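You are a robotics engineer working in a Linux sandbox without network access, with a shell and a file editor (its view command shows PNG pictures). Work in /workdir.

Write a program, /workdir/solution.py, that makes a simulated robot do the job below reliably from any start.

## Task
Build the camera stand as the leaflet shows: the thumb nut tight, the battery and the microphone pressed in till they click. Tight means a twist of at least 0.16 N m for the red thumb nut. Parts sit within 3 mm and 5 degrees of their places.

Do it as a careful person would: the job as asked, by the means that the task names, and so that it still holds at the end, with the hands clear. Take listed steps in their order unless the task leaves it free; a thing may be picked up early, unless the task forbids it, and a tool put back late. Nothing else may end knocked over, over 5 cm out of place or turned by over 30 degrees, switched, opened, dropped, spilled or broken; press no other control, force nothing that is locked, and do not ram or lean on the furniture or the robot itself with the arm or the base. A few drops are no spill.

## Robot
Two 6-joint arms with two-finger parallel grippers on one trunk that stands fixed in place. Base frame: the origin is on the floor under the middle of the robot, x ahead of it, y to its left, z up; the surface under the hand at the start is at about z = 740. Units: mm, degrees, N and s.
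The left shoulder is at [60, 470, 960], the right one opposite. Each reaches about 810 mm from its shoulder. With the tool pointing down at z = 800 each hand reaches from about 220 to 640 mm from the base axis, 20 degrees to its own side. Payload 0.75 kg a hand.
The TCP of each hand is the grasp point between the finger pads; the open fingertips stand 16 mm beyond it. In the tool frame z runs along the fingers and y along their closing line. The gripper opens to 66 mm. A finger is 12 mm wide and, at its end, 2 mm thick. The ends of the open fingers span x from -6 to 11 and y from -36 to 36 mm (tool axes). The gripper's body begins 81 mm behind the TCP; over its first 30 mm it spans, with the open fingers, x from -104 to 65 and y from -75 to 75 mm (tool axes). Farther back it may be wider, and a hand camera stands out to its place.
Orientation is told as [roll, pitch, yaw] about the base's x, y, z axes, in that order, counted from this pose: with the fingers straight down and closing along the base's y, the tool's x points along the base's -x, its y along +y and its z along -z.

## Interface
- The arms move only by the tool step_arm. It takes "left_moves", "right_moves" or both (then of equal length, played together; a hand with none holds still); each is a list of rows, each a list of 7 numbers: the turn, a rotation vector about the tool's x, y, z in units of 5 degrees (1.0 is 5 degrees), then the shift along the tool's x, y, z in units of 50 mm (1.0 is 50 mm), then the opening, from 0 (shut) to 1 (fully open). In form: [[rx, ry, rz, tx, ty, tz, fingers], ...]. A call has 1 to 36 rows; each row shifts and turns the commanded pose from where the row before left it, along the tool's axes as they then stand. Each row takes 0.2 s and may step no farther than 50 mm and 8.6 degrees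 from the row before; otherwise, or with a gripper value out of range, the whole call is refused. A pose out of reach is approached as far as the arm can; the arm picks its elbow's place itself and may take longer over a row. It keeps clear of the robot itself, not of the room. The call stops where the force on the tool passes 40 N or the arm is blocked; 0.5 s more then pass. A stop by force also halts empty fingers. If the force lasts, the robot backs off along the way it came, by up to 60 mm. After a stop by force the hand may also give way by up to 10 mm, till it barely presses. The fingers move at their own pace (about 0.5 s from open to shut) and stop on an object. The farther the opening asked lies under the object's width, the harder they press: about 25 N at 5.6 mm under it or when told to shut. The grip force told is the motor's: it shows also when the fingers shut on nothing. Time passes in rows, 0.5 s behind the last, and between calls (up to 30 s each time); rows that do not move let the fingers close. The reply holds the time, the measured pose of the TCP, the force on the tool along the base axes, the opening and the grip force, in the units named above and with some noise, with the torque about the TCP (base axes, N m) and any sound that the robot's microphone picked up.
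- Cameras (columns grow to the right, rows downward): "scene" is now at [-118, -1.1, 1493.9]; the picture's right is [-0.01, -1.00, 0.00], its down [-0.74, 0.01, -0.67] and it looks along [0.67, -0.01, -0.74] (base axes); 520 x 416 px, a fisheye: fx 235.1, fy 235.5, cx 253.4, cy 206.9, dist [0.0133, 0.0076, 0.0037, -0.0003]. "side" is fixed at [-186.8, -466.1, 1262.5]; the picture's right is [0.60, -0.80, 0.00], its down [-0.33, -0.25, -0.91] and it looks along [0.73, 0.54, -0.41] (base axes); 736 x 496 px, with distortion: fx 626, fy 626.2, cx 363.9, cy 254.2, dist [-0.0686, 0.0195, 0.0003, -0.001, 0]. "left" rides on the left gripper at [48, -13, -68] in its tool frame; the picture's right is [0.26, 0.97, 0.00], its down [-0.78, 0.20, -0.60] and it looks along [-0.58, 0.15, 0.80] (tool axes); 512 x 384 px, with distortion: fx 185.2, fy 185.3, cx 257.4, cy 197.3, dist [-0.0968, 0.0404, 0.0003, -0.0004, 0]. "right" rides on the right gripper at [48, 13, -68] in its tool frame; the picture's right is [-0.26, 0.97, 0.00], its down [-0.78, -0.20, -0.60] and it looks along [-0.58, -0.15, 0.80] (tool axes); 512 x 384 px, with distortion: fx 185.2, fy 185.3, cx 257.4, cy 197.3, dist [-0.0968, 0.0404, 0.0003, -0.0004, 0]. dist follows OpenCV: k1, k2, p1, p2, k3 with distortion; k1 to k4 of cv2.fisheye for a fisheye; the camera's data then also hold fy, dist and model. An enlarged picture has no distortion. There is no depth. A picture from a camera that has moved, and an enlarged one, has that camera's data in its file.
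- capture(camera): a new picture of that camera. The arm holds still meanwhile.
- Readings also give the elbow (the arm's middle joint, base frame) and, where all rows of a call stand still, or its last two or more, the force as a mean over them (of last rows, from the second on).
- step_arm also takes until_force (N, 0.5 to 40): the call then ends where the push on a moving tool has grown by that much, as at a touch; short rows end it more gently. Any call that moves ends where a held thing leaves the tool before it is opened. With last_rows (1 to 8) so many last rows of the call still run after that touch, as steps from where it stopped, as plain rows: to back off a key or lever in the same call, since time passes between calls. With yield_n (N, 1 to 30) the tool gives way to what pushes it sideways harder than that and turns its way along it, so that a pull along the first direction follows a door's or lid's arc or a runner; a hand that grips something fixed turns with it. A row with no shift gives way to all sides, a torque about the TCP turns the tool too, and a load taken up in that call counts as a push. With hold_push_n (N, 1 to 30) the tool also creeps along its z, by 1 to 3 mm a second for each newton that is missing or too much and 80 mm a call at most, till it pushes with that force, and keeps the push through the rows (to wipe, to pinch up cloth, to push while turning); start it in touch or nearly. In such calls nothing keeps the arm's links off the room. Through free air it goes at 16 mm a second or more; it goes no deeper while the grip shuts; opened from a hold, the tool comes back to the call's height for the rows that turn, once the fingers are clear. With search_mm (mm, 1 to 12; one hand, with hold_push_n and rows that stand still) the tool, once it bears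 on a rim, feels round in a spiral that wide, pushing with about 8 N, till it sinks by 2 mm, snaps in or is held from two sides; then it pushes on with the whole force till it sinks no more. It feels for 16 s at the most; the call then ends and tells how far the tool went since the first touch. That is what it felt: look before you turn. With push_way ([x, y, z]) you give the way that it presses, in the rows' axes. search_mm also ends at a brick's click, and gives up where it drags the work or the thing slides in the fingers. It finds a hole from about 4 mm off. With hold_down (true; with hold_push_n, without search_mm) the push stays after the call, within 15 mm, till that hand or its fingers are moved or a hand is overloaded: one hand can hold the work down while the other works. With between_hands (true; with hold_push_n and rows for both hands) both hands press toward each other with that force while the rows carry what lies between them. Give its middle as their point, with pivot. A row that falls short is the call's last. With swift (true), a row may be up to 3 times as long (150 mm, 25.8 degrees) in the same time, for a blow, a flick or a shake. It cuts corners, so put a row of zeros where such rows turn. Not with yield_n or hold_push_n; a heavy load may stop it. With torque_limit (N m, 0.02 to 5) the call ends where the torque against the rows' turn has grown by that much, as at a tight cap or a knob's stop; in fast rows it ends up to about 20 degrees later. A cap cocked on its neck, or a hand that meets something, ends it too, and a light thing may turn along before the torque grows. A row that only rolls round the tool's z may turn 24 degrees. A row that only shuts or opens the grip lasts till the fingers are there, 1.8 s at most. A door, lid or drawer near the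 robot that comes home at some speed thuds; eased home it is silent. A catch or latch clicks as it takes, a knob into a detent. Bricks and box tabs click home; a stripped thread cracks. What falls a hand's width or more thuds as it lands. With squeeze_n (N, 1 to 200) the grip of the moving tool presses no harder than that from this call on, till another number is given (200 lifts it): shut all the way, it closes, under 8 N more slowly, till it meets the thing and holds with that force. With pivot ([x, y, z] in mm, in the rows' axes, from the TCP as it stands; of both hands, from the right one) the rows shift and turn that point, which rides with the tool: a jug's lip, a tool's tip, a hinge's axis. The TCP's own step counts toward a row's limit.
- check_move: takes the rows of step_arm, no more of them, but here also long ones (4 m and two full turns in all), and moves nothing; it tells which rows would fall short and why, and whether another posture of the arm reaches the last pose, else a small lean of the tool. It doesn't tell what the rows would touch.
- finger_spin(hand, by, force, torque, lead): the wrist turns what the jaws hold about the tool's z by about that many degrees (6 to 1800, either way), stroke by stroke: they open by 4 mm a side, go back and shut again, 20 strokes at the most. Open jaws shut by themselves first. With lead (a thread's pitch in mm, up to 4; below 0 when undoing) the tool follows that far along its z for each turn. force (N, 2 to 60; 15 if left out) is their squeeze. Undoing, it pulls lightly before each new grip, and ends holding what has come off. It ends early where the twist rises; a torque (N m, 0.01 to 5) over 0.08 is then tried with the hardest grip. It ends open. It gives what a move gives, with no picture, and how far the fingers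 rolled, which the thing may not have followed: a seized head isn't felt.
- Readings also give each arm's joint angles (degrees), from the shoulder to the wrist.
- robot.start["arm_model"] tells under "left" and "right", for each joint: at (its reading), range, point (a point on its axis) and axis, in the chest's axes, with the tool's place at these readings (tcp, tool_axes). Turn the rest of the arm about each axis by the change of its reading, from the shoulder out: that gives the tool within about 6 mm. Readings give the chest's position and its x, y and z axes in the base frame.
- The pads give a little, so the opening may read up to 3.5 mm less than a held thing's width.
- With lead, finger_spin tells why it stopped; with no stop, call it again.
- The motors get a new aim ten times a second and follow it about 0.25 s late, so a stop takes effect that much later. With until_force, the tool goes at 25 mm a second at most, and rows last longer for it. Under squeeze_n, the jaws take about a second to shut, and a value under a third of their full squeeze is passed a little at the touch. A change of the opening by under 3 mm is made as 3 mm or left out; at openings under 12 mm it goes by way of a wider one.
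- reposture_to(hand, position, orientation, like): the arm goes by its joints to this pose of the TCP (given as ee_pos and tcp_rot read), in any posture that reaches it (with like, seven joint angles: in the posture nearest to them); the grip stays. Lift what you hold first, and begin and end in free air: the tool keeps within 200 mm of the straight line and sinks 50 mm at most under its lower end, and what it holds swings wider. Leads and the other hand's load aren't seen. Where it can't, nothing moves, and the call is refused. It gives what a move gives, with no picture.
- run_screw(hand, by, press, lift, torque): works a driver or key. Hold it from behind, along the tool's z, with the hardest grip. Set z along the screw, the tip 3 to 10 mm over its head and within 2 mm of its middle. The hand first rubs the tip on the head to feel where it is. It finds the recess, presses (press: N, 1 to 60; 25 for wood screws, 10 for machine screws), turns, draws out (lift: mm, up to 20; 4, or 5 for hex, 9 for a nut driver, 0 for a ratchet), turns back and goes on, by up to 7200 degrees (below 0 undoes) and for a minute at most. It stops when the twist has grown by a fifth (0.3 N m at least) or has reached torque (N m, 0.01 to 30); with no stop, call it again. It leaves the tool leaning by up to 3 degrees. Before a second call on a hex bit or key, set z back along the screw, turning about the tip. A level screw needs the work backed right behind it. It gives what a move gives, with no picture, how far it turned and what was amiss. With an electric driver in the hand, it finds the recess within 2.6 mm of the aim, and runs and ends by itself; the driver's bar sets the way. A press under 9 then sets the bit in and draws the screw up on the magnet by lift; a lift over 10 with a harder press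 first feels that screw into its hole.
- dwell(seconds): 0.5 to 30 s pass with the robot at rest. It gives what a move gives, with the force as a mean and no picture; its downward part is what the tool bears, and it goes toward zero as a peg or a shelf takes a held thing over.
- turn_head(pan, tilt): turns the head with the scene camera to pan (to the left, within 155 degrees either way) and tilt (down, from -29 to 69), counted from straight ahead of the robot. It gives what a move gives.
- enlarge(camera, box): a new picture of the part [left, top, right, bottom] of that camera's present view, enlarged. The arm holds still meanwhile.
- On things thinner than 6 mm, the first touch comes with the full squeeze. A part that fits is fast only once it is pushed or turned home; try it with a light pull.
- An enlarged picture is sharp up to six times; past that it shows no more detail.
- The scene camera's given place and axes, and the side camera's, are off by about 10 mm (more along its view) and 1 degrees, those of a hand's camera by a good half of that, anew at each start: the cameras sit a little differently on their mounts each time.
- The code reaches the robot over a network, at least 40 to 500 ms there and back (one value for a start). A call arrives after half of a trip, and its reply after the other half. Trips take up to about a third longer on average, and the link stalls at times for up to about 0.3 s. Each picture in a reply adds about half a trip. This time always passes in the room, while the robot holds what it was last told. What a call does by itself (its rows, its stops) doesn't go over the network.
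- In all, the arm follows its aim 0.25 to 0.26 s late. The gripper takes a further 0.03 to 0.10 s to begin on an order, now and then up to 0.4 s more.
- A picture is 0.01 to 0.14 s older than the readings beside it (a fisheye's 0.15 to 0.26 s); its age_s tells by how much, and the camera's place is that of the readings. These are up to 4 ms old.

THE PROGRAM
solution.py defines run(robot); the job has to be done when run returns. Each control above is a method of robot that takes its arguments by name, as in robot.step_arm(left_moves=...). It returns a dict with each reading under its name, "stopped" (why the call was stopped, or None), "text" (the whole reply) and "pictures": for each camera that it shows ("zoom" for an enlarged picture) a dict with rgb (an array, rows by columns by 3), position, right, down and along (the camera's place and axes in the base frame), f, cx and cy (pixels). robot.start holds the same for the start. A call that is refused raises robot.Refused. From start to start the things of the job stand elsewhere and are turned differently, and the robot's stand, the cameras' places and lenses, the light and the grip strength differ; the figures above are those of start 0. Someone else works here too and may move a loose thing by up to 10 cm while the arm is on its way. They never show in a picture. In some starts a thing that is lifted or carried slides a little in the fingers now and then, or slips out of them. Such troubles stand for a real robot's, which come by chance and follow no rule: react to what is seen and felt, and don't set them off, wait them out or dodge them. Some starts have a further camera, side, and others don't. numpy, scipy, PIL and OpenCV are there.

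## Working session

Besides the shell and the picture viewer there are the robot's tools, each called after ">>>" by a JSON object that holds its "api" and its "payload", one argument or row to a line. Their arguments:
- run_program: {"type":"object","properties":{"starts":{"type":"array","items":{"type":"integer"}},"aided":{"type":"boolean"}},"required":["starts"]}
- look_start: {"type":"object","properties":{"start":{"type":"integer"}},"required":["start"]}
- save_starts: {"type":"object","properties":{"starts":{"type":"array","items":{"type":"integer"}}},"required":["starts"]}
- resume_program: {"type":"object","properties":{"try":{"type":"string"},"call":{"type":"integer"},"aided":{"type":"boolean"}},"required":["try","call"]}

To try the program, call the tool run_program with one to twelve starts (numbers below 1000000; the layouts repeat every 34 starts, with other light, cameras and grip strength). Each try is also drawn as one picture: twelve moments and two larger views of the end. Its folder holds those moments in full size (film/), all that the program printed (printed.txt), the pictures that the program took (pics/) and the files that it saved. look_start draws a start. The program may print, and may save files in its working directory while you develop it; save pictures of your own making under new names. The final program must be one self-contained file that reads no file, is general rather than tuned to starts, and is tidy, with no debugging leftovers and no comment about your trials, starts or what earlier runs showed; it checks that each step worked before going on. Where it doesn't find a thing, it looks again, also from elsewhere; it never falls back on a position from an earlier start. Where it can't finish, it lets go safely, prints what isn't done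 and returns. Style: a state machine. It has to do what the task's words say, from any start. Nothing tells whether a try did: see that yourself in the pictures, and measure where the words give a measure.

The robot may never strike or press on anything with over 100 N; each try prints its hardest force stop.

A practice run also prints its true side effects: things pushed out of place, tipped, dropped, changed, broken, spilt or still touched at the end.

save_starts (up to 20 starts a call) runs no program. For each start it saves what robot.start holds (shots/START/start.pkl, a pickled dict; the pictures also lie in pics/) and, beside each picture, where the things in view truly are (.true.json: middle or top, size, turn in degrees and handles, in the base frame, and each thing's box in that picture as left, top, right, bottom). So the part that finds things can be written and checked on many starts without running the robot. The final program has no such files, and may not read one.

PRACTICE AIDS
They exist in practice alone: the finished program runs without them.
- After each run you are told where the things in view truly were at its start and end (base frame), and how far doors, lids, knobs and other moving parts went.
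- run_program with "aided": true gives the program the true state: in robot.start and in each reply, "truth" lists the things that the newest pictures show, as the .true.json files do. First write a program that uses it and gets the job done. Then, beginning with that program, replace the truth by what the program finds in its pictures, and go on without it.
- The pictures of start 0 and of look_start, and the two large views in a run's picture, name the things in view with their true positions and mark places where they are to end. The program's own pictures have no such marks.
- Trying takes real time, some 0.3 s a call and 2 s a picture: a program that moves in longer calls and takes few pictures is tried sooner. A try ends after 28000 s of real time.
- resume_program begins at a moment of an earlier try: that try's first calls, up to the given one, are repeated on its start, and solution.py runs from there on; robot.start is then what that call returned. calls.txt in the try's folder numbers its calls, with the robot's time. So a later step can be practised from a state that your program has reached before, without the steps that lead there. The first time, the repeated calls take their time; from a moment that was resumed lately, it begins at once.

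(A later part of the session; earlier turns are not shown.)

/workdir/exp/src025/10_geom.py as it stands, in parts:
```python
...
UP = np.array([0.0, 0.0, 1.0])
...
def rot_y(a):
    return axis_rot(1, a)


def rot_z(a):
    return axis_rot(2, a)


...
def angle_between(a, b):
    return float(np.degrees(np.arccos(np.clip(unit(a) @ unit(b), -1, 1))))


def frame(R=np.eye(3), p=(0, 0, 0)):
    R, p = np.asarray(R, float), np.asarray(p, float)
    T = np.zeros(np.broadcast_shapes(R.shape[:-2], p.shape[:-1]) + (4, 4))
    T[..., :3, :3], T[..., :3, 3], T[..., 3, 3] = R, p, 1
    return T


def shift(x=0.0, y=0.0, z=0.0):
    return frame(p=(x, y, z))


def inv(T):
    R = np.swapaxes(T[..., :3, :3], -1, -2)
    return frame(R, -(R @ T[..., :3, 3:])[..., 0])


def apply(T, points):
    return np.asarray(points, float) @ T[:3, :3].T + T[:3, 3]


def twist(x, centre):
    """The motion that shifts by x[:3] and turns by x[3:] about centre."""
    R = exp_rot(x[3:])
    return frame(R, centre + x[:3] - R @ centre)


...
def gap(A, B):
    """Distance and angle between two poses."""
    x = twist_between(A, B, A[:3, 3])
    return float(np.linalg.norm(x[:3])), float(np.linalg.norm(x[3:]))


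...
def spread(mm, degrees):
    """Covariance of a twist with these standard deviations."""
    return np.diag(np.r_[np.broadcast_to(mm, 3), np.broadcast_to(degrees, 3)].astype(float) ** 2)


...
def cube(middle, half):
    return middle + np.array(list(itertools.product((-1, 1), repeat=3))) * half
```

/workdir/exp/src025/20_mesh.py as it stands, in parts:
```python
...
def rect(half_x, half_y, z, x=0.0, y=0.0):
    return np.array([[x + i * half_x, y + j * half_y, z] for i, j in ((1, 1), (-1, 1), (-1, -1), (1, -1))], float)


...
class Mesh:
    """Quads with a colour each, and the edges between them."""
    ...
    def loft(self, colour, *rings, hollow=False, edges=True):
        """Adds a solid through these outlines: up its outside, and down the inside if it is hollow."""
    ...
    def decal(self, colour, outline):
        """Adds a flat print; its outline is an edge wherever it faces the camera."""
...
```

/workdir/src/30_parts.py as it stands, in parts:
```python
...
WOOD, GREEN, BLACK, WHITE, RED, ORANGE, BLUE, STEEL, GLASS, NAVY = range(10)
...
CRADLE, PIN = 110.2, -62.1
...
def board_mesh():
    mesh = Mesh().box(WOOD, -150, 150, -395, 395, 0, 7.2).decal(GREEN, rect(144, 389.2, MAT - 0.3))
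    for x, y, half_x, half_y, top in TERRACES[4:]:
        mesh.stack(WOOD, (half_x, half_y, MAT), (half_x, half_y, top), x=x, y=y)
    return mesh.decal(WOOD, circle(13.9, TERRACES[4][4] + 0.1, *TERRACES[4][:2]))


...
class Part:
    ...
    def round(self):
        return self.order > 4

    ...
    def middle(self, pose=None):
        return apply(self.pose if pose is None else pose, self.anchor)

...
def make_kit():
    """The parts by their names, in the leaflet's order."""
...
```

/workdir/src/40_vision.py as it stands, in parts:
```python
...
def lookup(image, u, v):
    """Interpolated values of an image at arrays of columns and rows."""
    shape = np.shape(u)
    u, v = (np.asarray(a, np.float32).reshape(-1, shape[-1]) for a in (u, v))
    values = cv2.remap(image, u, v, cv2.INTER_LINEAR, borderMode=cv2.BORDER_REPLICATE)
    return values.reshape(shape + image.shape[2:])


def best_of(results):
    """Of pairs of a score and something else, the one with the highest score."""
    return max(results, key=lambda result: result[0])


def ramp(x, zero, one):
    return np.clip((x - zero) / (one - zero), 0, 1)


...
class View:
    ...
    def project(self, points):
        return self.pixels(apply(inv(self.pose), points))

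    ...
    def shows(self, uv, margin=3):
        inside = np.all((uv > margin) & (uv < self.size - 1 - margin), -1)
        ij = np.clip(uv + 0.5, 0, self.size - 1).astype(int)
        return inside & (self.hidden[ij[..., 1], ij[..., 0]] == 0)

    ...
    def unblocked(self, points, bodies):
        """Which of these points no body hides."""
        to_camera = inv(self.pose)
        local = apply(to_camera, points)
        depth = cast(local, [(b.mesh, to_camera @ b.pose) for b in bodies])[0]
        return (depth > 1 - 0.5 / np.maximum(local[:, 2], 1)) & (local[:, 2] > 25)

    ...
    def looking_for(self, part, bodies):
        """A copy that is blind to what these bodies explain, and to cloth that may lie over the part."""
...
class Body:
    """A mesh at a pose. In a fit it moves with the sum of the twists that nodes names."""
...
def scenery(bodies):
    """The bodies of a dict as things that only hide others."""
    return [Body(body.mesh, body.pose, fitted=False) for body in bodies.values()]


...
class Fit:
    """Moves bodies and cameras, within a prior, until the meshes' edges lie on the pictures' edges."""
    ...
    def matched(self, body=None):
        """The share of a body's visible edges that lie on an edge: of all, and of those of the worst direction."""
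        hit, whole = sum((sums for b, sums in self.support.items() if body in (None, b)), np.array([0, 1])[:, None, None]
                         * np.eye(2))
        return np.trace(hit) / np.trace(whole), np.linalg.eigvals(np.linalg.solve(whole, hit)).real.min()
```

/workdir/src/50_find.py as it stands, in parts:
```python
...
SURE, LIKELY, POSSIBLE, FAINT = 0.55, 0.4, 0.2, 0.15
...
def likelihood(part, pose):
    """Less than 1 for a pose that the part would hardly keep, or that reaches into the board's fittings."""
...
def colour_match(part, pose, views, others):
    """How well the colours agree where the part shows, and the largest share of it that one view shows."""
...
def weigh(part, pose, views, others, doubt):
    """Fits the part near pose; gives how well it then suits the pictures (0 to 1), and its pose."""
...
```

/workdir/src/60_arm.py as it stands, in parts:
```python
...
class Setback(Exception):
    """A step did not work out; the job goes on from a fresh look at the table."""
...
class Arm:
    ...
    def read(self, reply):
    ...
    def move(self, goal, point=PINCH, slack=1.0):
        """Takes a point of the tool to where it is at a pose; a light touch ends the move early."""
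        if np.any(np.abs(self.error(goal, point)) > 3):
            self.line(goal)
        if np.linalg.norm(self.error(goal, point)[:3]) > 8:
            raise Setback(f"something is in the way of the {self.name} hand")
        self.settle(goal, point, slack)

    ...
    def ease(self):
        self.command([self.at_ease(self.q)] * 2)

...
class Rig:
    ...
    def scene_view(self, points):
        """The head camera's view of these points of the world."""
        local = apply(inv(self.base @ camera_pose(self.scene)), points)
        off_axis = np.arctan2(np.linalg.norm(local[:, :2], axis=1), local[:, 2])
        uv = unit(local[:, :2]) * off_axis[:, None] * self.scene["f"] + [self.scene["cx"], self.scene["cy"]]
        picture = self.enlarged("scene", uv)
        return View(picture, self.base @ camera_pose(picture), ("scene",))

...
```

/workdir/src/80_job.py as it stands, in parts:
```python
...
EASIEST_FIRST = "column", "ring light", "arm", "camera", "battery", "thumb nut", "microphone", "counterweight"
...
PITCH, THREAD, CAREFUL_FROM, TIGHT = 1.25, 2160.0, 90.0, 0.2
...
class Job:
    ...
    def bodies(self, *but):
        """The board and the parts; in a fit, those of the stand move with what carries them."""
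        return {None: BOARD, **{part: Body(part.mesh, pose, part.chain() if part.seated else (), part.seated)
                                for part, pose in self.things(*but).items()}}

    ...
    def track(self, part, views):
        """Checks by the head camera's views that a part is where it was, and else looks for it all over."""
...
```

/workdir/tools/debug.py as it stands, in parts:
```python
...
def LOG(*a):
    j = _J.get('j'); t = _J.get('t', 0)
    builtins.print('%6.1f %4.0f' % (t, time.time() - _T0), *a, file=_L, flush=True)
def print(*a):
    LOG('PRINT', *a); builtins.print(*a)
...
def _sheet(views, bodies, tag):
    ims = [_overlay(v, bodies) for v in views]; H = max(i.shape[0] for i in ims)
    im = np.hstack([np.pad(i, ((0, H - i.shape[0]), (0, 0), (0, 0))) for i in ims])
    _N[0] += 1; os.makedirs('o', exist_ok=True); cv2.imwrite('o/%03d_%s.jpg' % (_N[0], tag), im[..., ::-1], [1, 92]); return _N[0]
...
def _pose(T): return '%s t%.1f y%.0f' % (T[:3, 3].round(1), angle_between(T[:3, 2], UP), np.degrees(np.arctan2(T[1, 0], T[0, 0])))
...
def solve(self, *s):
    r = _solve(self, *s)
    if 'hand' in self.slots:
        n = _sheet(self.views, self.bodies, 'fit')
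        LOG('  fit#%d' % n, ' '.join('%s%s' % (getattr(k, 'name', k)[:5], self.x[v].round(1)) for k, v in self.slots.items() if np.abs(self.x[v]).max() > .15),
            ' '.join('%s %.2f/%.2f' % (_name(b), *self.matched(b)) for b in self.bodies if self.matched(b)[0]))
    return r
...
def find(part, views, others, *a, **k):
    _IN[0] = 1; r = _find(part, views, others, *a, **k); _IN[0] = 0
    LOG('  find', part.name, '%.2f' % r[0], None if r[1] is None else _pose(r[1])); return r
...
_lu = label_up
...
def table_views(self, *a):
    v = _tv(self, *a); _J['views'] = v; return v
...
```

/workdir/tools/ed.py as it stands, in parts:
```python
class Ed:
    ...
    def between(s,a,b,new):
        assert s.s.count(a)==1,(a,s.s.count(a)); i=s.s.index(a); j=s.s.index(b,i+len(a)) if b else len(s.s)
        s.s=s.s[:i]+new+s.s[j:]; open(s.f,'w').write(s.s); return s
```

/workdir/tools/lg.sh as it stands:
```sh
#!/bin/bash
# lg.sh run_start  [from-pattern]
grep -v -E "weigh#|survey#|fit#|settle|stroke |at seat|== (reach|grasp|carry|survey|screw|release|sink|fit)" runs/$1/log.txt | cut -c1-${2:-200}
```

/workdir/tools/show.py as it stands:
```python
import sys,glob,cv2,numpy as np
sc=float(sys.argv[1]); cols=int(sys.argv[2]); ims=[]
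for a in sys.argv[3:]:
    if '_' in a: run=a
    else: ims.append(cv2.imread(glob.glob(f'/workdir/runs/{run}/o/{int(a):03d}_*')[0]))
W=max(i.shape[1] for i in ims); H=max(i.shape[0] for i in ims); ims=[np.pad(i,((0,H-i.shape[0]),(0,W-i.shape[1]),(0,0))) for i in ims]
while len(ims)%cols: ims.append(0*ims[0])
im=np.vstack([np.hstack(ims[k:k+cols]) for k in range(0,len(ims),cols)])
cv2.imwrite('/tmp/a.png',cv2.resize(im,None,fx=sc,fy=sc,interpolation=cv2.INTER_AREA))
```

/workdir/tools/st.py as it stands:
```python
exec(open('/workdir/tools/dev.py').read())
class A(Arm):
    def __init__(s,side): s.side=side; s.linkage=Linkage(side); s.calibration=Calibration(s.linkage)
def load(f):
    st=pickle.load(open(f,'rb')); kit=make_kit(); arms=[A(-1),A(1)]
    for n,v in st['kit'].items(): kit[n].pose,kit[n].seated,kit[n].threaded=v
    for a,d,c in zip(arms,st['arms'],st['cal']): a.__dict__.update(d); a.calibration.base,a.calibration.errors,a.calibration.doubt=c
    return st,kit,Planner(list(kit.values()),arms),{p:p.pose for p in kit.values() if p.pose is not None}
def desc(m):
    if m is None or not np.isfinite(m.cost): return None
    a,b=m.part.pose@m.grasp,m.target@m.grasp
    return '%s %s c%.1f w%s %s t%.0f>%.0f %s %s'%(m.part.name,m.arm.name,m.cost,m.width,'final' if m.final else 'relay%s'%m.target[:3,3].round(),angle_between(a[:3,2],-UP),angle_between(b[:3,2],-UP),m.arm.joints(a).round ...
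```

View /tmp/a.png

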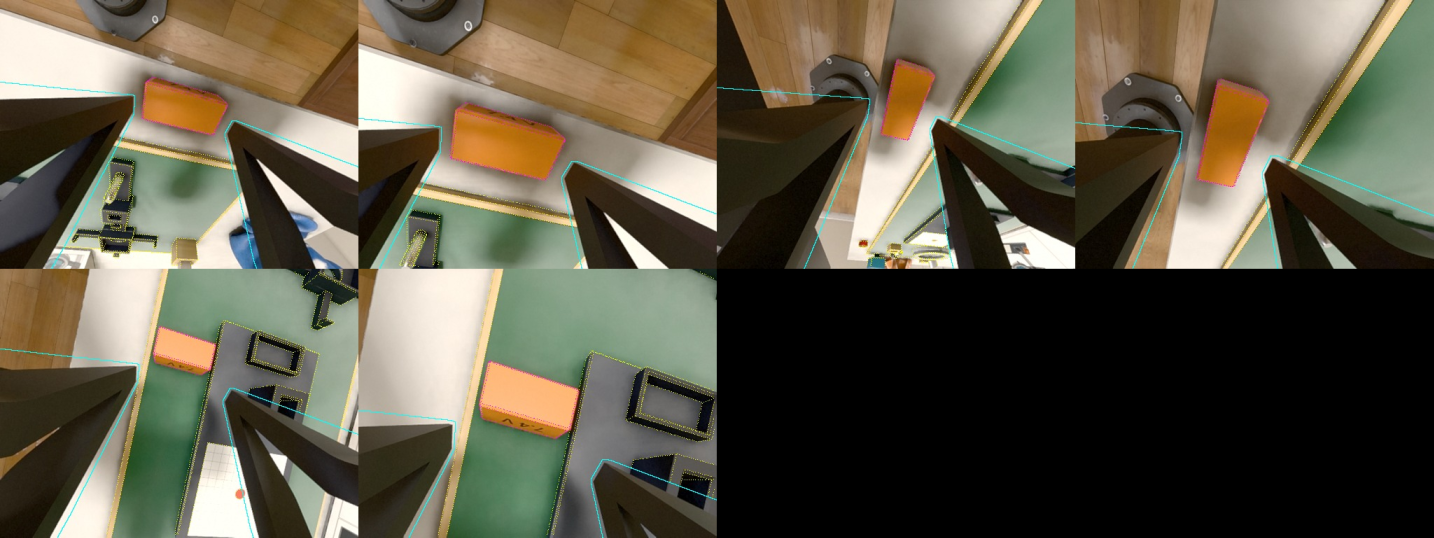

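```bash
cd /workdir; grep -h -E "press z" runs/02[5-9]_*/log.txt | sed 's/.*| Fz//' | awk '{printf "%s(%d) ", $NF, NF}'; echo; for r in 70 11 23; do echo "--- $r"; tools/lg.sh 029_start$r 190 | grep -B5 -A2 -E "Setback" | grep -v "find " | cut -c1-190 | head -24; done; sed -n 1,30p exp/bench.py
```

```text
16(3) 12(2) 16(4) 14(3) 16(3) 13(3) 17(3) 14(3) 20(4) 18(3) 20(5) 19(5) 17(3) 12(2) 18(4) 16(4) 17(3) 20(4) 1(7) -2(7) 3(7) 2(7) -1(8) 3(7) -2(7) -0(8) 1(7) 3(7) 0(7) 0(8) -3(9) 34(6) -1(8) -1(7) 18(4) 25(7) 10(2) 16(2) 27(7) 12(2) 24(6) 13(2) 22(5) 20(5) 26(6) 15(2) 27(6) 6(2) 20(4) 23(6) 11(2) 15(2) 20(4) -2(9) 34(6) -2(8) 14(2) 15(4) 13(2) 12(3) 33(6) 34(6) 0(6) 16(3) 20(5) 14(3) 12(3) 
--- 70
  83.2  317 == plan battery call 16
  83.2  359   move microphone right cost 11.9  w 3.4 RELAY [ -20. -254.   21.] t90.0 y0 tilts 33 25 [36. 63. 47. -4. 41. 79.] [ 37.  47.  77. -18.  77. 138.]
 177.6  394   width 14.3
 177.6  394 PRINT Setback: the jaws do not hold the microphone.
 177.6  394 == recover microphone call 23
--
 455.4  806       end [-0.1 -0.8  0.1] [-0.1  0.5  0.2] F [-1.7  2.   4.9] M [ 0.12  0.03 -0.01] w 19.5
 474.6  847 == plan arm call 124
 474.6  852   move arm left cost 0.5  w 30 final tilts 15 15 [ 38.  28. 113. -20.  27.  48.] [ 43.  42.  54.  10.  72. -54.]
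 505.4  885   width 29.4
 505.4  887     ! step_arm stopped in row 6 (left hand): the held thing left the tool; the commanded pose is now the measured one
 507.9  887 PRINT Setback: the left arm was stopped: stopped in row 6 (left hand): the held thing left the tool; the commanded pose is now the measured one.
 507.9  887 == recover arm call 132
--- 11
 193.4  393     press z 1.3 1.4 | Fz 16 15
 193.4  393       end [0.3 0.1 1.4] [ 0.7 -0.1  0. ] F [-3.4  2.5 15.2] M [-0.09  0.21 -0.02] w 25.3
 210.3  422 == plan column call 57
 210.3  427   move column left cost 0.3  w 20 final tilts 0 0 [ 0. 33. 78. -2. 70. -3.] [38. 37. 68. -2. 75. 35.]
 237.4  454   width 6.6
 237.4  454 PRINT Setback: the jaws do not hold the column.
 237.4  454 == recover column call 63
--- 23
1107.9 1544 == plan counterweight call 367
1107.9 1548   move counterweight right cost 4.8  w 38 RELAY [-120.    0.    9.] t0.0 y-30 tilts 20 25 [  2.  42.  89.  23.  42. -78.] [ 63.  57.  56. -21.  45.  43.]
1153.9 1572   width 34.6
1164.5 1586   held: off [-10.5  -5.7  33.9   2.5  -4.5  -0.1] target moved [0. 0. 0. 0. 0. 0.] grip [12.8 -0.2 -3.5  0.1 -5.5 -0.1] w 34.6
1164.5 1586 PRINT Setback: the counterweight has slid too far in the jaws.
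1164.5 1586 == recover counterweight call 377
1182.3 1602   held: off [ 1.2 -1.  39.8  0.7 -0.1  0.5] target moved [-0.  0.  0.  0.  0.  0.] grip [-0.1 -0.1 -0.6  0.  -0.8 -0.2] w 34.6
# finder benchmark: per part the score of the best true and the best false candidate
exec(open('/workdir/exp/tfind.py').read().split("if __name__")[0])
_w=weigh; C=[]
def weigh(part,pose,*a):
    r=_w(part,pose,*a); C.append(r); return r
def clutter0(part,pose,views):
    out=[]
    for v in views:
        uv=v.project(apply(pose,part.corners))
        if v.shows(uv).mean()<.3: continue
        k=v.f/np.linalg.norm(v.pose[:3,3]-part.middle(pose)); m=np.zeros_like(v.hidden); cv2.fillConvexPoly(m,cv2.convexHull(uv.astype(np.int32)),1)
        d=cv2.distanceTransform(1-m,cv2.DIST_L2,3); band=(d>3)&(d<3+12*k)&(v.hidden==0)
        if band.any(): out.append(v.edge_maps(0).max(0)[band].mean())
    return np.mean(out) if out else 0
ALL=[]
for f in sys.argv[2:]:
    s,L=pickle.load(open(f,'rb')); V=[View(p,T,('scene',)) for p,T in L]; TR=truth(s%34); B=np.array(TR['project board']['centre'])*[1,1,0]+[0,0,740]
    kit=make_kit(); others=[BOARD,Body(kit['foot'].mesh,np.eye(4),fitted=False),Body(kit['column'].mesh,shift(*COLUMN_HOLDER,MAT),fitted=False)]; out=os.path.basename(f)[:-4]
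    for n in EASIEST_FIRST[1:]:
        p=kit[n]; t=TR[NAME[n]]; C.clear(); W=[v.looking_for(p,others) for v in V]; q,T=find(p,W,others)
        err=lambda T:np.linalg.norm(apply(T,(p.corners.min(0)+p.corners.max(0))/2)+B-t['centre'])
        for sc,P in C: P2=set_down(p,P,V[0].pose[:3,3]); ALL.append((out[:3],n,sc,likelihood(p,P2),0,err(P2),abs(angle_between(P[:3,2],UP)-t['tilt']),p.middle(P2)))
        if T is None: out+=f' | {n[:3]} NONE'; continue
        tilt=angle_between(T[:3,2],UP); e=err(T)
        out+=f' | {n[:3]} {q:.2f}'+(f' e{e:.0f}!' if e>10 else '')+(f' t{tilt:.0f}/{t["tilt"]}' if abs(tilt-t['tilt'])>7 else '')
        if q>LIKELY: others.append(Body(p.mesh,T,fitted=False))
    print(out,flush=True)
pickle.dump(ALL,open(sys.argv[1],'wb'))
```

```bash
cd /workdir; awk '$1>=210 && $1<=275' runs/029_start11/log.txt | cut -c1-170 | grep -v survey | head -30; echo; awk '$1>=1107 && $1<=1165' runs/029_start23/log.txt | cut -c1-170 | grep -E "counter|settle|fit#"
```

```text
 210.3  415   weigh#0 column 0.64 [ 75.5 361.8   9.2] t0.1 y-0 moved 0.5 0.2
 210.3  415   weigh#0 ring light 0.91 [  62.2 -225.5    8.7] t0.2 y5 moved 1.3 0.1
 210.3  416   weigh#0 arm 0.62 [-21.9 256.6   9.6] t0.4 y-173 moved 0.3 0.0
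 210.3  417   weigh#0 camera 0.64 [-146.8 -427.9   21.1] t90.0 y10 moved 0.1 0.2
 210.3  418   weigh#0 battery 0.41 [ -4.3 106.2  19. ] t1.8 y1 moved 1.0 1.9
 210.3  419   weigh#0 thumb nut 0.65 [ 220.2 -301.5    0.3] t0.3 y0 moved 0.3 0.3
 210.3  420   weigh#0 microphone 0.54 [-122.2 -104.6   19.9] t90.2 y-52 moved 3.1 1.1
 210.3  421   weigh#0 counterweight 0.64 [  25.7 -372.     8.9] t0.6 y-0 moved 0.5 0.7
 210.3  422 == plan column call 57
 210.3  427   move column left cost 0.3  w 20 final tilts 0 0 [ 0. 33. 78. -2. 70. -3.] [38. 37. 68. -2. 75. 35.]
 210.3  427 == reach column call 57
 224.7  436   fit#29 hand[ 0.5  1.  -0.4  0.1  0.6  0.2] foot[-1.3  0.2 -0.  -0.  -0.   0.1] brd 0.79/0.73 foot 0.88/0.85
 224.7  437   weigh#30 column 0.26 [ 75.9 362.6  10. ] t0.2 y1 moved 1.5 0.6
 224.7  437   fit#31 hand[-0.   0.1 -0.3 -0.1 -0.1 -0. ] part[-0.3  0.1  0.   0.1  0.1 -0.1] colu 0.62/0.61
 224.7  438   weigh#32 column 0.26 [ 75.6 362.5   9. ] t0.1 y1 moved 0.0 0.0
 229.1  443   fit#33 hand[ 0.2 -0.2 -0.  -0.   0.  -0.1] foot[ 0.3 -0.2  0.   0.  -0.  -0. ] brd 0.71/0.68 foot 0.86/0.82
 229.1  445   weigh#34 column 0.33 [ 75.6 362.3   9.7] t0.1 y0 moved 0.7 0.5
 229.1  445   fit#35 hand[-0.   0.1 -0.3 -0.  -0.1 -0. ] colu 0.74/0.73
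 229.1  446   weigh#36 column 0.34 [ 75.6 362.4   9.1] t0.1 y0 moved 0.0 0.0
 233.0  448   settle l from [ 0.3 -0.2 -0.1 -0.2 -0.  -0.1] to [ 0.3 -0.2 -0.1 -0.2 -0.  -0.1] calls 0
 233.0  448 == grasp column call 61
 237.4  454   width 6.6
 237.4  454 PRINT Setback: the jaws do not hold the column.
 237.4  454 == recover column call 63
 249.3  507   find column 0.40 [ 93.6 383.4  19.2] t89.9 y-57
 249.3  524   find column 0.67 [ 76.4 363.3   9. ] t0.4 y89
 249.3  526   weigh#0 ring light 0.91 [  61.8 -225.4    9. ] t0.3 y6 moved 0.9 0.0
 249.3  527   weigh#0 arm 0.62 [-21.7 256.7   9.3] t0.2 y-173 moved 0.1 0.2
 249.3  528   weigh#0 camera 0.62 [-146.9 -427.9   21. ] t89.9 y10 moved 0.1 0.2
 249.3  529   weigh#0 battery 0.43 [ -4.3 106.3  19.1] t2.1 y1 moved 0.9 2.1

1107.9 1521   weigh#0 counterweight 0.34 [  44.2 -463.6    1.3] t5.0 y1 moved 0.4 0.1
1107.9 1532   find counterweight 0.45 [ 153.2 -176.2    9.7] t36.5 y1
1107.9 1544   find counterweight 0.44 [ 174.5 -132.5    5. ] t17.8 y-1
1107.9 1544 == plan counterweight call 367
1107.9 1548   move counterweight right cost 4.8  w 38 RELAY [-120.    0.    9.] t0.0 y-30 tilts 20 25 [  2.  42.  89.  23.  42. -78.] [ 63.  57.  56. -21.  45.  43.]
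1107.9 1548 == reach counterweight call 367
1136.8 1558   fit#104 hand[ 0.8  0.8 -1.5 -0.1  0.2  0.1] brd 0.86/0.79
1136.8 1559   weigh#105 counterweight 0.14 [  41.  -460.4    4.8] t2.1 y1 moved 5.8 4.3
1136.8 1559   fit#106 part[-1.   5.3  0.  -0.  -0.   0.5] coun 0.25/0.14
1136.8 1559   weigh#107 counterweight 0.00 [  44.1 -457.1    0. ] t0.1 y2 moved 0.0 0.0
1141.4 1563   fit#108 hand[ 0.6 -0.6  0.6 -0.   0.1  0.1] brd 0.66/0.64
1141.4 1564   weigh#109 counterweight 0.03 [  42.4 -461.6    1.8] t5.3 y1 moved 2.9 0.6
1141.4 1564   fit#110 part[-2.2  1.8 -0.  -0.  -0.   0.2] coun 0.05/0.01
1141.4 1564   weigh#111 counterweight 0.02 [  43.  -460.4   -0. ] t0.0 y2 moved 0.0 0.0
1149.4 1568   settle r from [ 0.2  1.3  0.8  0.2 -0.   0.5] to [-0.2 -0.1  0.4 -0.   0.1  0.1] calls 2
1149.4 1568 == grasp counterweight call 373
1153.9 1572 == carry counterweight call 375
1164.5 1585   fit#112 hand[ 0.1  0.8 -0.   0.2  0.3 -0.1] foot[ 0.2 -0.2 -0.   0.  -0.   0. ] batte[ 0.  -0.1 -0.3  0.1 -0.   0. ] colum[-0.2 -0.2 -0.9  1.1 -0.1 -0.2] ar
1164.5 1586   fit#113 hand[ 0.   0.4 -0.1 -0.1  0.  -0. ] foot[ 1.   0.5 -0.   0.  -0.  -0.3] batte[ 0.1 -0.2 -0.2  0.1 -0.   0.1] colum[-0.2 -0.1 -0.9  0.8 -0.3 -0.1] ar
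1164.5 1586 PRINT Setback: the counterweight has slid too far in the jaws.
1164.5 1586 == recover counterweight call 377
```

```bash
cd /workdir; python3 tools/show.py 0.7 2 029_start11 34 029_start23 105 109; grep -n "" runs/029_start11/calls.txt | sed -n 118,135p | cut -c1-150; grep -E "width" runs/029_start11/log.txt | head
```

```text
118:118 292.9 s enlarge
119:119 293.0 s enlarge
120:120 296.4 s step_arm
121:121 297.8 s step_arm
122:122 299.2 s step_arm
123:123 300.5 s step_arm
124:124 303.5 s step_arm
125:125 311.7 s step_arm
126:126 314.1 s step_arm
127:127 314.1 s enlarge
128:128 314.3 s enlarge
129:129 314.4 s enlarge
130:130 317.3 s step_arm
131:131 319.1 s step_arm
132:132 319.1 s enlarge
133:133 319.3 s enlarge
134:134 319.4 s enlarge
135:135 321.8 s step_arm
 149.9  341   width 25.3
 237.4  454   width 6.6
 303.5  569   width 19.4
 392.8  700   width 29.3
 510.4  872   width 28.6
 621.6 1014   width 28.6
1023.7 1543   width 37.0
1105.0 1623   width 37.2
1190.6 1727   width 17.8
1288.5 1839   width 59.4
```

View /tmp/a.png

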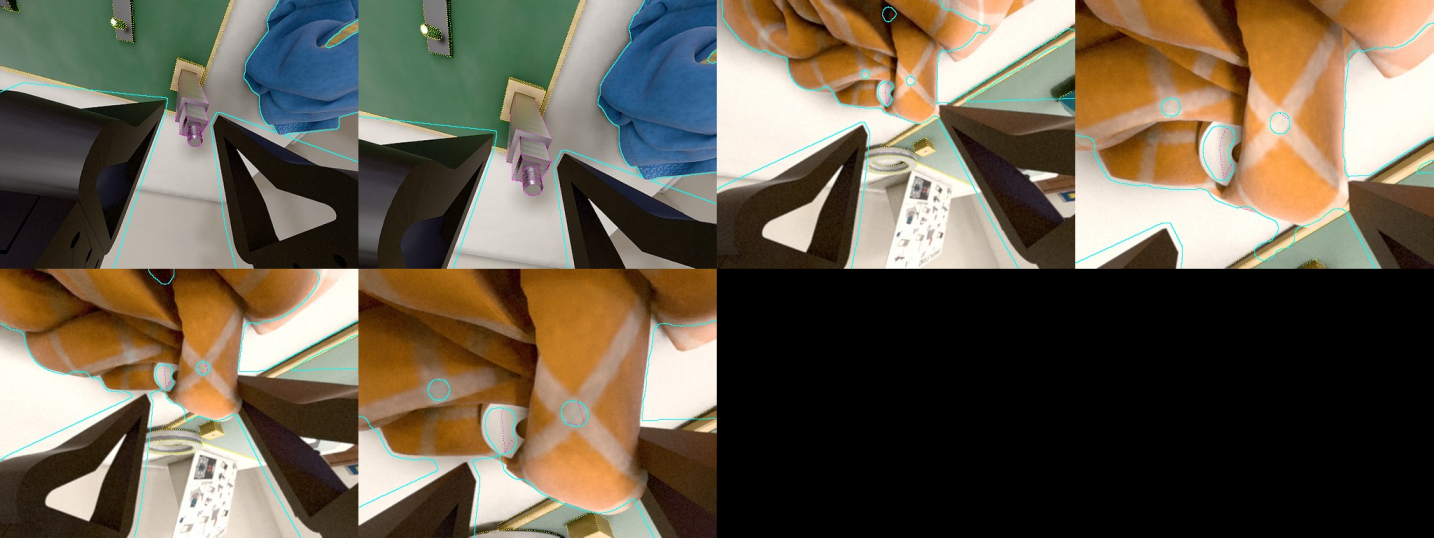

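```bash
cd /workdir; cat > /tmp/e.py <<'EOF'
exec(open('tools/ed.py').read())
e=Ed('src/30_parts.py')
e('''def foot_mesh():''','''def leaflet_mesh():
    """The leaflet's panel with the frames of its drawings; the origin is the middle of its lower edge."""
    T = frame(rot_y(LEAFLET_LEAN) @ [[0, 0, -1], [-1, 0, 0], [0, 1, 0]])
    mesh = Mesh().loft(WHITE, *[apply(T, rect(209, 150.5, z, 0, 152.5)) for z in (-3, 0)])
    for half_x, half_y, x in ((201, 132, 0), (201, 44, 0), (50.2, 132, -50.2), (50.2, 132, 50.2)):
        mesh.decal(WHITE, apply(T, rect(half_x, half_y, 0.1, x, 142)))
    return mesh


def foot_mesh():''')
e('CRADLE, PIN = 110.2, -62.1\n','CRADLE, PIN = 110.2, -62.1\nLEAFLET_LEAN = 27.0\n')
e=Ed('src/50_find.py')
e('''BOARD = Body(board_mesh(), np.eye(4))
''','''BOARD = Body(board_mesh(), np.eye(4))
LEAFLET = Body(leaflet_mesh(), shift(x=220), ("leaflet",))
''')
e.between('def off_limits(points):','def likelihood(','''def find_leaflet(view):
    """Measures where behind the board the leaflet stands; tells whether the view shows it."""
    start, results = LEAFLET.pose, []
    for y, yaw in itertools.product((-35, 0, 35), (-6, 0, 6)):
        LEAFLET.pose = start @ frame(rot_z(yaw), (0, y, 0))
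        fit = Fit([view], [LEAFLET], {"leaflet": spread((10, 14, 0.5), (0.1, 0.5, 2.5))}, LEAFLET.pose[:3, 3])
        results.append((np.mean(fit.solve("leaflet").matched()), LEAFLET.pose))
    score, pose = best_of(results)
    LEAFLET.pose = pose if score > POSSIBLE else start
    return score > POSSIBLE


def off_limits(points):
    """Whether these points lie off the table, or where the head camera sees the leaflet's drawings of the parts."""
    x, y, z = np.moveaxis(apply(inv(LEAFLET.pose), points), -1, 0)
    return (points[..., 0] < -222) | (x + np.maximum(z - 30, 0) > -8) & (np.abs(y) < 225)


''')
e.between('def label_up(','def weigh(','''def print_on(pose, views, others):
    """Above 0 if the views show print on the battery's side that its z points out of, below 0 if it is plain."""
    points = apply(pose, np.array(list(itertools.product(np.linspace(-24, 24, 97), np.linspace(-4, 4, 9), [26.2]))))
    marks = []
    for view in views:
        uv, slant = view.project(points), angle_between(pose[:3, 2], view.pose[:3, 3] - points.mean(0))
        image = cv2.blur(lookup(view.rgb, *uv.T).reshape(97, 9, 3).astype(np.float32), (3, 1))
        red, green, blue = cv2.morphologyEx(image, cv2.MORPH_CLOSE, np.ones((17, 1), np.uint8)).reshape(-1, 3).T
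        seen = view.shows(uv) & view.unblocked(points, others) & (red > 1.15 * green) & (red > 1.5 * blue)
        seen = cv2.erode(seen.reshape(97, 9).astype(np.uint8), np.ones((7, 1), np.uint8)).ravel() > 0
        if seen.mean() > 0.5 and slant < 82:
            mark = np.percentile(1 - image[..., 0].ravel()[seen] / red[seen], 88) - INK
            marks.append(mark if mark > 0 else mark * ramp(slant, 82, 60))
    return np.mean(marks) if marks else None


def label_up(part, pose, views, others, ink):
    """Turns the battery's pose about its long axis so that its z points out of the printed side.

    ink is what was seen of the four sides before; it is brought up to date."""
    poses = np.array([pose @ twist(np.array([0, 0, 0, 90.0 * k, 0, 0]), part.anchor) for k in range(4)])
    for k, turned in enumerate(poses):
        mark = print_on(turned, views, others)
        ink[k] = 0.95 * ink[k] if mark is None else 0.3 * ink[k] + mark
    best = np.argmax(ink + 0.005 * np.round(poses[:, 2, 2]))
    ink[:] = np.roll(ink, -best)
    return poses[best]


''')
e('''SURE, LIKELY, POSSIBLE, FAINT = 0.55, 0.4, 0.2, 0.15
''','''SURE, LIKELY, POSSIBLE, FAINT = 0.55, 0.4, 0.2, 0.15
# Print on the battery is darker than what lies round it by more than this share.
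INK = 0.1
''')
e('''        pose = label_up(part, pose, views, others, np.zeros(4)) if part.name == "battery" else pose
''','')
e=Ed('src/70_plan.py')
e('''        leaflet = np.clip((grid[..., 0] - 200) * 1.7, 0, 280) * (np.abs(grid[..., 1]) < 260)
''','''        behind, along = np.moveaxis((grid - LEAFLET.pose[:2, 3]) @ LEAFLET.pose[:2, :2], -1, 0)
        leaflet = np.clip((behind + 8) / np.tan(np.radians(LEAFLET_LEAN)), 0, 280) * (np.abs(along) < 218)
''')
EOF
python3 /tmp/e.py; cat tools/ed.py; cat src/10_geom.py | grep -E "^def |^[A-Z]"; sed -n 1,25p exp/tfind.py; ls exp/bench | wc -l; ls shots | wc -l
```

```text
class Ed:
    def __init__(s,f): s.f='/workdir/'+f; s.s=open(s.f).read()
    def __call__(s,a,b,n=1):
        assert s.s.count(a)>=1,('missing',a)
        if n: assert s.s.count(a)==n,(a,s.s.count(a))
        s.s=s.s.replace(a,b); open(s.f,'w').write(s.s); return s
    def between(s,a,b,new):
        assert s.s.count(a)==1,(a,s.s.count(a)); i=s.s.index(a); j=s.s.index(b,i+len(a)) if b else len(s.s)
        s.s=s.s[:i]+new+s.s[j:]; open(s.f,'w').write(s.s); return s
UP = np.array([0.0, 0.0, 1.0])
def unit(v):
def skew(v):
def exp_rot(w):
def log_rot(R):
def axis_rot(axis, degrees):
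def rot_x(a):
def rot_y(a):
def rot_z(a):
def rot_between(a, b):
def angle_between(a, b):
def frame(R=np.eye(3), p=(0, 0, 0)):
def shift(x=0.0, y=0.0, z=0.0):
def inv(T):
def apply(T, points):
def twist(x, centre):
def twist_between(A, B, centre):
def gap(A, B):
def blend(A, B, t):
def spread(mm, degrees):
def carried(covariance, T, centre):
def cube(middle, half):
exec(open('/workdir/tools/dev.py').read())
NAME={'battery':'orange battery','column':'square column','arm':'black arm','thumb nut':'red thumb nut','counterweight':'steel counterweight','ring light':'ring light','camera':'blue camera','microphone':'microphone'}
def load(s):
    L=pickle.load(open(glob.glob(f'runs/01[02]_start{s}/log.pkl')[0],'rb'))
    w=View(L[0]['pic'],told(L[0]['pic'])); ok=find_board(w,[BOARD]); fix=w.pose@inv(told(L[0]['pic']))
    V=[View(l['pic'],fix@told(l['pic']),('scene',)) for l in L[1:]]
    f=Fit(V,[BOARD],{'scene':spread(4,.4)},np.zeros(3),count=600).solve('scene')
    return V,f,ok
if __name__=='__main__':
  ims=[]
  for s in map(int,sys.argv[1:]):
    t0=time.time(); V,f,ok=load(s); TR=truth(s); B=np.array(TR['project board']['centre'])*[1,1,0]+[0,0,740]
    out=f'{s:2d} {f.matched()[0]:.2f} |'; kit=make_kit(); others=[BOARD,Body(kit['foot'].mesh,np.eye(4),fitted=False)]
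    for n in ('column','ring light','arm','camera','battery','thumb nut','microphone','counterweight'):
        p=kit[n]
        if p.name=='column': q,T=weigh(p,shift(*COLUMN_HOLDER,MAT),V,others,spread(1,1.5))
        else: q,T=find(p,[v.looking_for(p,others) for v in V],others)
        t=TR[NAME[p.name]]
        if T is None: out+=f' {p.name[:3]} NONE |'; continue
        c=apply(T,(p.corners.min(0)+p.corners.max(0))/2); e=np.linalg.norm(c+B-t['centre']); tilt=angle_between(T[:3,2],UP)
        out+=f' {p.name[:3]} {q:.2f} e{e:.0f}{"!!" if e>10 else ""}'+(f' t{tilt:.0f}/{t["tilt"]}' if abs(tilt-t['tilt'])>5 else '')
        if q>.3: others.append(Body(p.mesh,T,fitted=False))
    print(out,f'{time.time()-t0:.0f}s',flush=True)
    ims+=[overlay(v,others,gamma=.8) for v in V]
  sheet(ims[:12],6,scale=.6)
24
34
```

```bash
cd /workdir; cat > /tmp/e.py <<'EOF'
exec(open('tools/ed.py').read())
e=Ed('src/30_parts.py')
e('''        self.pose = None
''','''        self.pose, self.ink = None, np.zeros(4)
''')
e=Ed('src/50_find.py')
e.between('def label_up(','def weigh(','''def read_label(part, views, others):
    """Turns the battery's pose about its long axis so that its z points out of the printed side.

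    Its ink keeps what has been seen of the four sides."""
    poses = np.array([part.pose @ twist(np.array([0, 0, 0, 90.0 * k, 0, 0]), part.anchor) for k in range(4)])
    for k, pose in enumerate(poses):
        mark = print_on(pose, views, others)
        part.ink[k] = 0.3 * part.ink[k] + mark if mark else 0.95 * part.ink[k]
    best = np.argmax(part.ink + 0.005 * np.round(poses[:, 2, 2]))
    part.pose, part.ink = poses[best], np.roll(part.ink, -best)


''')
e('return np.mean(marks) if marks else None','return np.mean(marks) if marks else 0.0')
e('''    """Above 0 if the views show print on the battery's side that its z points out of, below 0 if it is plain."""''',
  '''    """Above 0 if the views show print on the side of the battery that z points out of; below 0 if it is plain."""''')
e=Ed('src/80_job.py')
e('''        self.foot = self.parts[0]
''','''        self.foot, self.battery = self.parts[:2]
''')
e('self.setbacks, self.to_turn, self.ink = 0, THREAD, np.zeros(4)','self.setbacks, self.to_turn = 0, THREAD')
e('''            if part.name == "battery":
                part.pose = label_up(part, part.pose, views, others, self.ink)
''','''            if part is self.battery:
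                read_label(part, views, others)
''')
e('''        self.grip = best[1]
        return''','''        self.grip = best[1]
        if part is self.battery and final and print_on(arm.pose @ self.grip, views, []) + part.ink[0] < -INK / 3:
            part.ink[0] = -INK
            raise Setback("the battery's label is not up")
        return''')
e.between('    def track(self, part, views):','    # ------------------------------------------------------------ ways of moving','''    def track(self, part, views):
        """Checks by the head camera's views that a part is where it was, and else looks for it all over."""
        others, fitted = scenery(self.bodies(part)), part.seated or part.threaded
        views, score = [view.looking_for(part, others) for view in views], 0.0
        if part.pose is not None:
            score = weigh(part, part.pose, views, others, spread(2, 3))[0]
            if score > (POSSIBLE if fitted else LIKELY) or colour_match(part, part.pose, views, others)[1] < 0.5:
                return
        better, pose = find(part, views, others, self.barred[part])
        if POSSIBLE < better < SURE:
            close = self.rig.scene_view(cube(part.middle(pose), part.radius + 30)).looking_for(part, others)
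            better, pose = best_of([(0.9 * better, pose), find(part, [close], others, self.barred[part])])
        if fitted:
            if better < SURE or np.linalg.norm(part.middle(pose) - part.middle()) < 8:
                return
            print(f"The {part.name} has come off.")
        elif better < max(score + 0.1, POSSIBLE, 0.3 - 0.05 * self.searches[part]):
            return
        part.found_at(pose)

''')
e('''        for name in EASIEST_FIRST:
            self.track(self.kit[name], views)
''','''        for part in map(self.kit.get, EASIEST_FIRST):
            if not any(other.base is part and (other.seated or other.threaded) for other in self.parts):
                self.track(part, views)
        if self.battery.pose is not None and not self.battery.seated:
            close = self.rig.scene_view(cube(self.battery.middle(), 40))
            read_label(self.battery, [close], scenery(self.bodies(self.battery)))
''')
e('''                part.pose = pose
                return self.survey''','''                part.found_at(pose)
                return self.survey''')
e('''        return (inv(target) @ self.move.arm.pose @ self.grip)[2, 3]''','''        return (self.move.arm.pose @ self.grip - target)[:3, 3] @ way_out(target)''')
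e('''        return target @ shift(z=height) @ inv(self.grip)''','''        return shift(*height * way_out(target)) @ target @ inv(self.grip)''')
e('''class Job:''','''def way_out(pose):
    """The direction in which a part leaves a pose: along its own z where it stands, else straight up."""
    return pose[:3, 2] if pose[2, 2] > 0.99 else UP


class Job:''')
e('''        arm.ease()
        raise Setback(f"the {self.part.name} does not click")''','''        arm.ease()
        self.part.ink[0] -= INK
        raise Setback(f"the {self.part.name} does not click")''')
e('''        if distance > 3 or angle > 4:''','''        if max(distance / 3, angle / 4) > (2.5 if part.fastening else 1):''')
e('''                self.table_views(spread(4, 0.4))
''','''                self.table_views(spread(4, 0.4))
                if not any(find_leaflet(self.rig.scene_view(cube((300, 0, 130), (100, half_y, 135))))
                           for half_y in (280, 400)):
                    print("The leaflet is not seen; the hands keep clear of the back of the table.")
''')
e=Ed('src/30_parts.py')
e('''    def chain(self):''','''    def found_at(self, pose):
        """Notes that the part lies loose at a new pose."""
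        self.pose, self.ink = pose, np.zeros(4)
        self.threaded = self.seated = False

    def chain(self):''')
e('''        self.pose, self.ink = None, np.zeros(4)
        self.threaded = self.seated = False

    @property''','''        self.found_at(None)

    @property''')
e=Ed('src/50_find.py')
e('''    start, results = LEAFLET.pose, []
''','''    view.nodes, start, results = (), LEAFLET.pose, []
''')
e=Ed('tools/debug.py')
e.between('_lu = label_up','_tv = Job','''_lu = read_label
def read_label(part, views, others):
    pose = part.pose; _lu(part, views, others); LOG('  ink', part.ink, 'turned %.0f' % gap(pose, part.pose)[1])
_po = print_on
def print_on(pose, views, others):
    r = _po(pose, views, others)
    if r: LOG('    print %.2f z%.1f' % (r, pose[2, 2]), [round(float(_po(pose, [v], others)), 2) for v in views], [int(angle_between(pose[:3, 2], v.pose[:3, 3] - pose[:3, 3])) for v in views])
    return r
_fl = find_leaflet
def find_leaflet(view):
    _IN[0] = 1; r = _fl(view); _IN[0] = 0; LOG('  leaflet#%d' % _sheet([view], [LEAFLET], 'leaf'), r, _pose(LEAFLET.pose)); return r
''')
e("st = dict(state=name,","st = dict(leaflet=LEAFLET.pose, state=name,")
e("    j.to_turn = st.get(","    LEAFLET.pose = st.get('leaflet', LEAFLET.pose); j.to_turn = st.get(")
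e=Ed('tools/st.py')
e("kit=make_kit();","kit=make_kit(); LEAFLET.pose=st.get('leaflet',LEAFLET.pose);")
EOF
python3 /tmp/e.py; ./build.sh; cat tools/dev.py | head -40; cat tools/truth.py | head -20; python3 -c "
import json;d=json.load(open('shots/11/pics/000_scene.true.json')) if 0 else None
import glob;print(glob.glob('shots/11/*'),glob.glob('shots/11/pics/*'))"; grep -n "seated\b.*chain\|chain()" src/80_job.py
```

```text
2335 solution.py
import sys,glob,pickle,json,time,os
sys.path.insert(0,'/workdir/tools')
from sheet import sheet
from truth import truth
for _f in sorted(glob.glob('/workdir/src/*.py')): exec(compile(open(_f).read(),_f,'exec'))
np.set_printoptions(precision=2,suppress=True,linewidth=170)
def told(p):
    R=np.c_[p['right'],p['down'],p['along']]; U,_,V=np.linalg.svd(R); return frame(U@V,p['position'])
def pinhole(p):
    if 'dist' not in p: return p
    K=np.array([[p['f'],0,p['cx']-.5],[0,p['fy'],p['cy']-.5],[0,0,1]]); N=K.copy(); N[0,0]=N[1,1]=175
    h,w=p['rgb'].shape[:2]
    m=cv2.initUndistortRectifyMap(K,np.array(p['dist']),None,N,(w,h),cv2.CV_32FC1)
    q=dict(p); q['rgb']=cv2.remap(p['rgb'],*m,cv2.INTER_CUBIC); q['f']=175; q.pop('dist'); return q
def overlay(v,bodies,gamma=0.6,scale=1,col=(255,0,255),crop=None):
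    im=(255*(v.rgb/255.)**gamma).astype(np.uint8)
    e=cv2.morphologyEx(v.hidden,cv2.MORPH_GRADIENT,np.ones((2,2),np.uint8)); im[e>0]=(0,255,255)
    if scale!=1: im=cv2.resize(im,None,fx=scale,fy=scale,interpolation=cv2.INTER_CUBIC)
    for b in bodies:
        o=Outline(v,b,bodies,np.zeros(3),5000)
        for u in (o.uv+.5)*scale-.5:
            im[int(round(u[1])),int(round(u[0]))]=col
    return im
def plot(panels,W=1400,H=170,out='/tmp/a.png'):
    ims=[]
    for series in panels:
        im=np.full((H,W,3),255,np.uint8); lo=min(np.min(s) for s in series); hi=max(np.max(s) for s in series)+1e-6
        Y=lambda v:H-8-(v-lo)/(hi-lo)*(H-16)
        cv2.line(im,(0,int(Y(0))),(W,int(Y(0))),(200,200,200)); cv2.line(im,(0,H-1),(W,H-1),(0,0,0))
        for s,c in zip(series,((220,0,0),(0,0,220),(0,150,0),(0,0,0),(200,0,200))):
            p=np.c_[np.linspace(50,W-5,len(s)),Y(np.array(s))].astype(np.int32); cv2.polylines(im,[p],False,c,1,cv2.LINE_AA)
        cv2.putText(im,'%.2f'%hi,(0,14),0,.45,(0,0,0)); cv2.putText(im,'%.2f'%lo,(0,H-6),0,.45,(0,0,0)); ims.append(im)
    cv2.imwrite(out,np.vstack(ims))
import json,glob,sys
def truth(s):
    T={}
    for f in glob.glob(f'/workdir/shots/{s}/pics/*.true.json'):
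        for t in json.load(open(f))['things']: T[t['name']]=t
    return T
if __name__=='__main__':
    names=['project board','steel foot','square column','black arm','steel counterweight','ring light','blue camera','orange battery','red thumb nut','microphone']
    for n in names:
        print(n)
        for s in range(34):
            t=truth(s).get(n)
            print('  ',s, None if t is None else (t['centre'],t['size'],t['yaw'],t['tilt'],t['foot_top_z']))
    print(set(k for s in range(34) for k in truth(s)))
['shots/11/start.pkl', 'shots/11/pics'] ['shots/11/pics/000_scene.png', 'shots/11/pics/000_left.json', 'shots/11/pics/000_left.png', 'shots/11/pics/000_side.true.json', 'shots/11/pics/000_scene.json', 'shots/11/pics/000_scene.true.json', 'shots/11/pics/000_right.true.json', 'shots/11/pics/000_right.png', 'shots/11/pics/000_left.true.json', 'shots/11/pics/000_side.json', 'shots/11/pics/000_right.json', 'shots/11/pics/000_side.png']
61:        return {None: BOARD, **{part: Body(part.mesh, pose, part.chain() if part.seated else (), part.seated)
103:            fit = self.locate(arm, views, bodies, pose[:3, 3], priors, ("grip",) + part.chain()[1:-1] * final)
147:        self.locate(arm, views, bodies, part.pose[:3, 3], searched=part.chain()[1:-1])
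```

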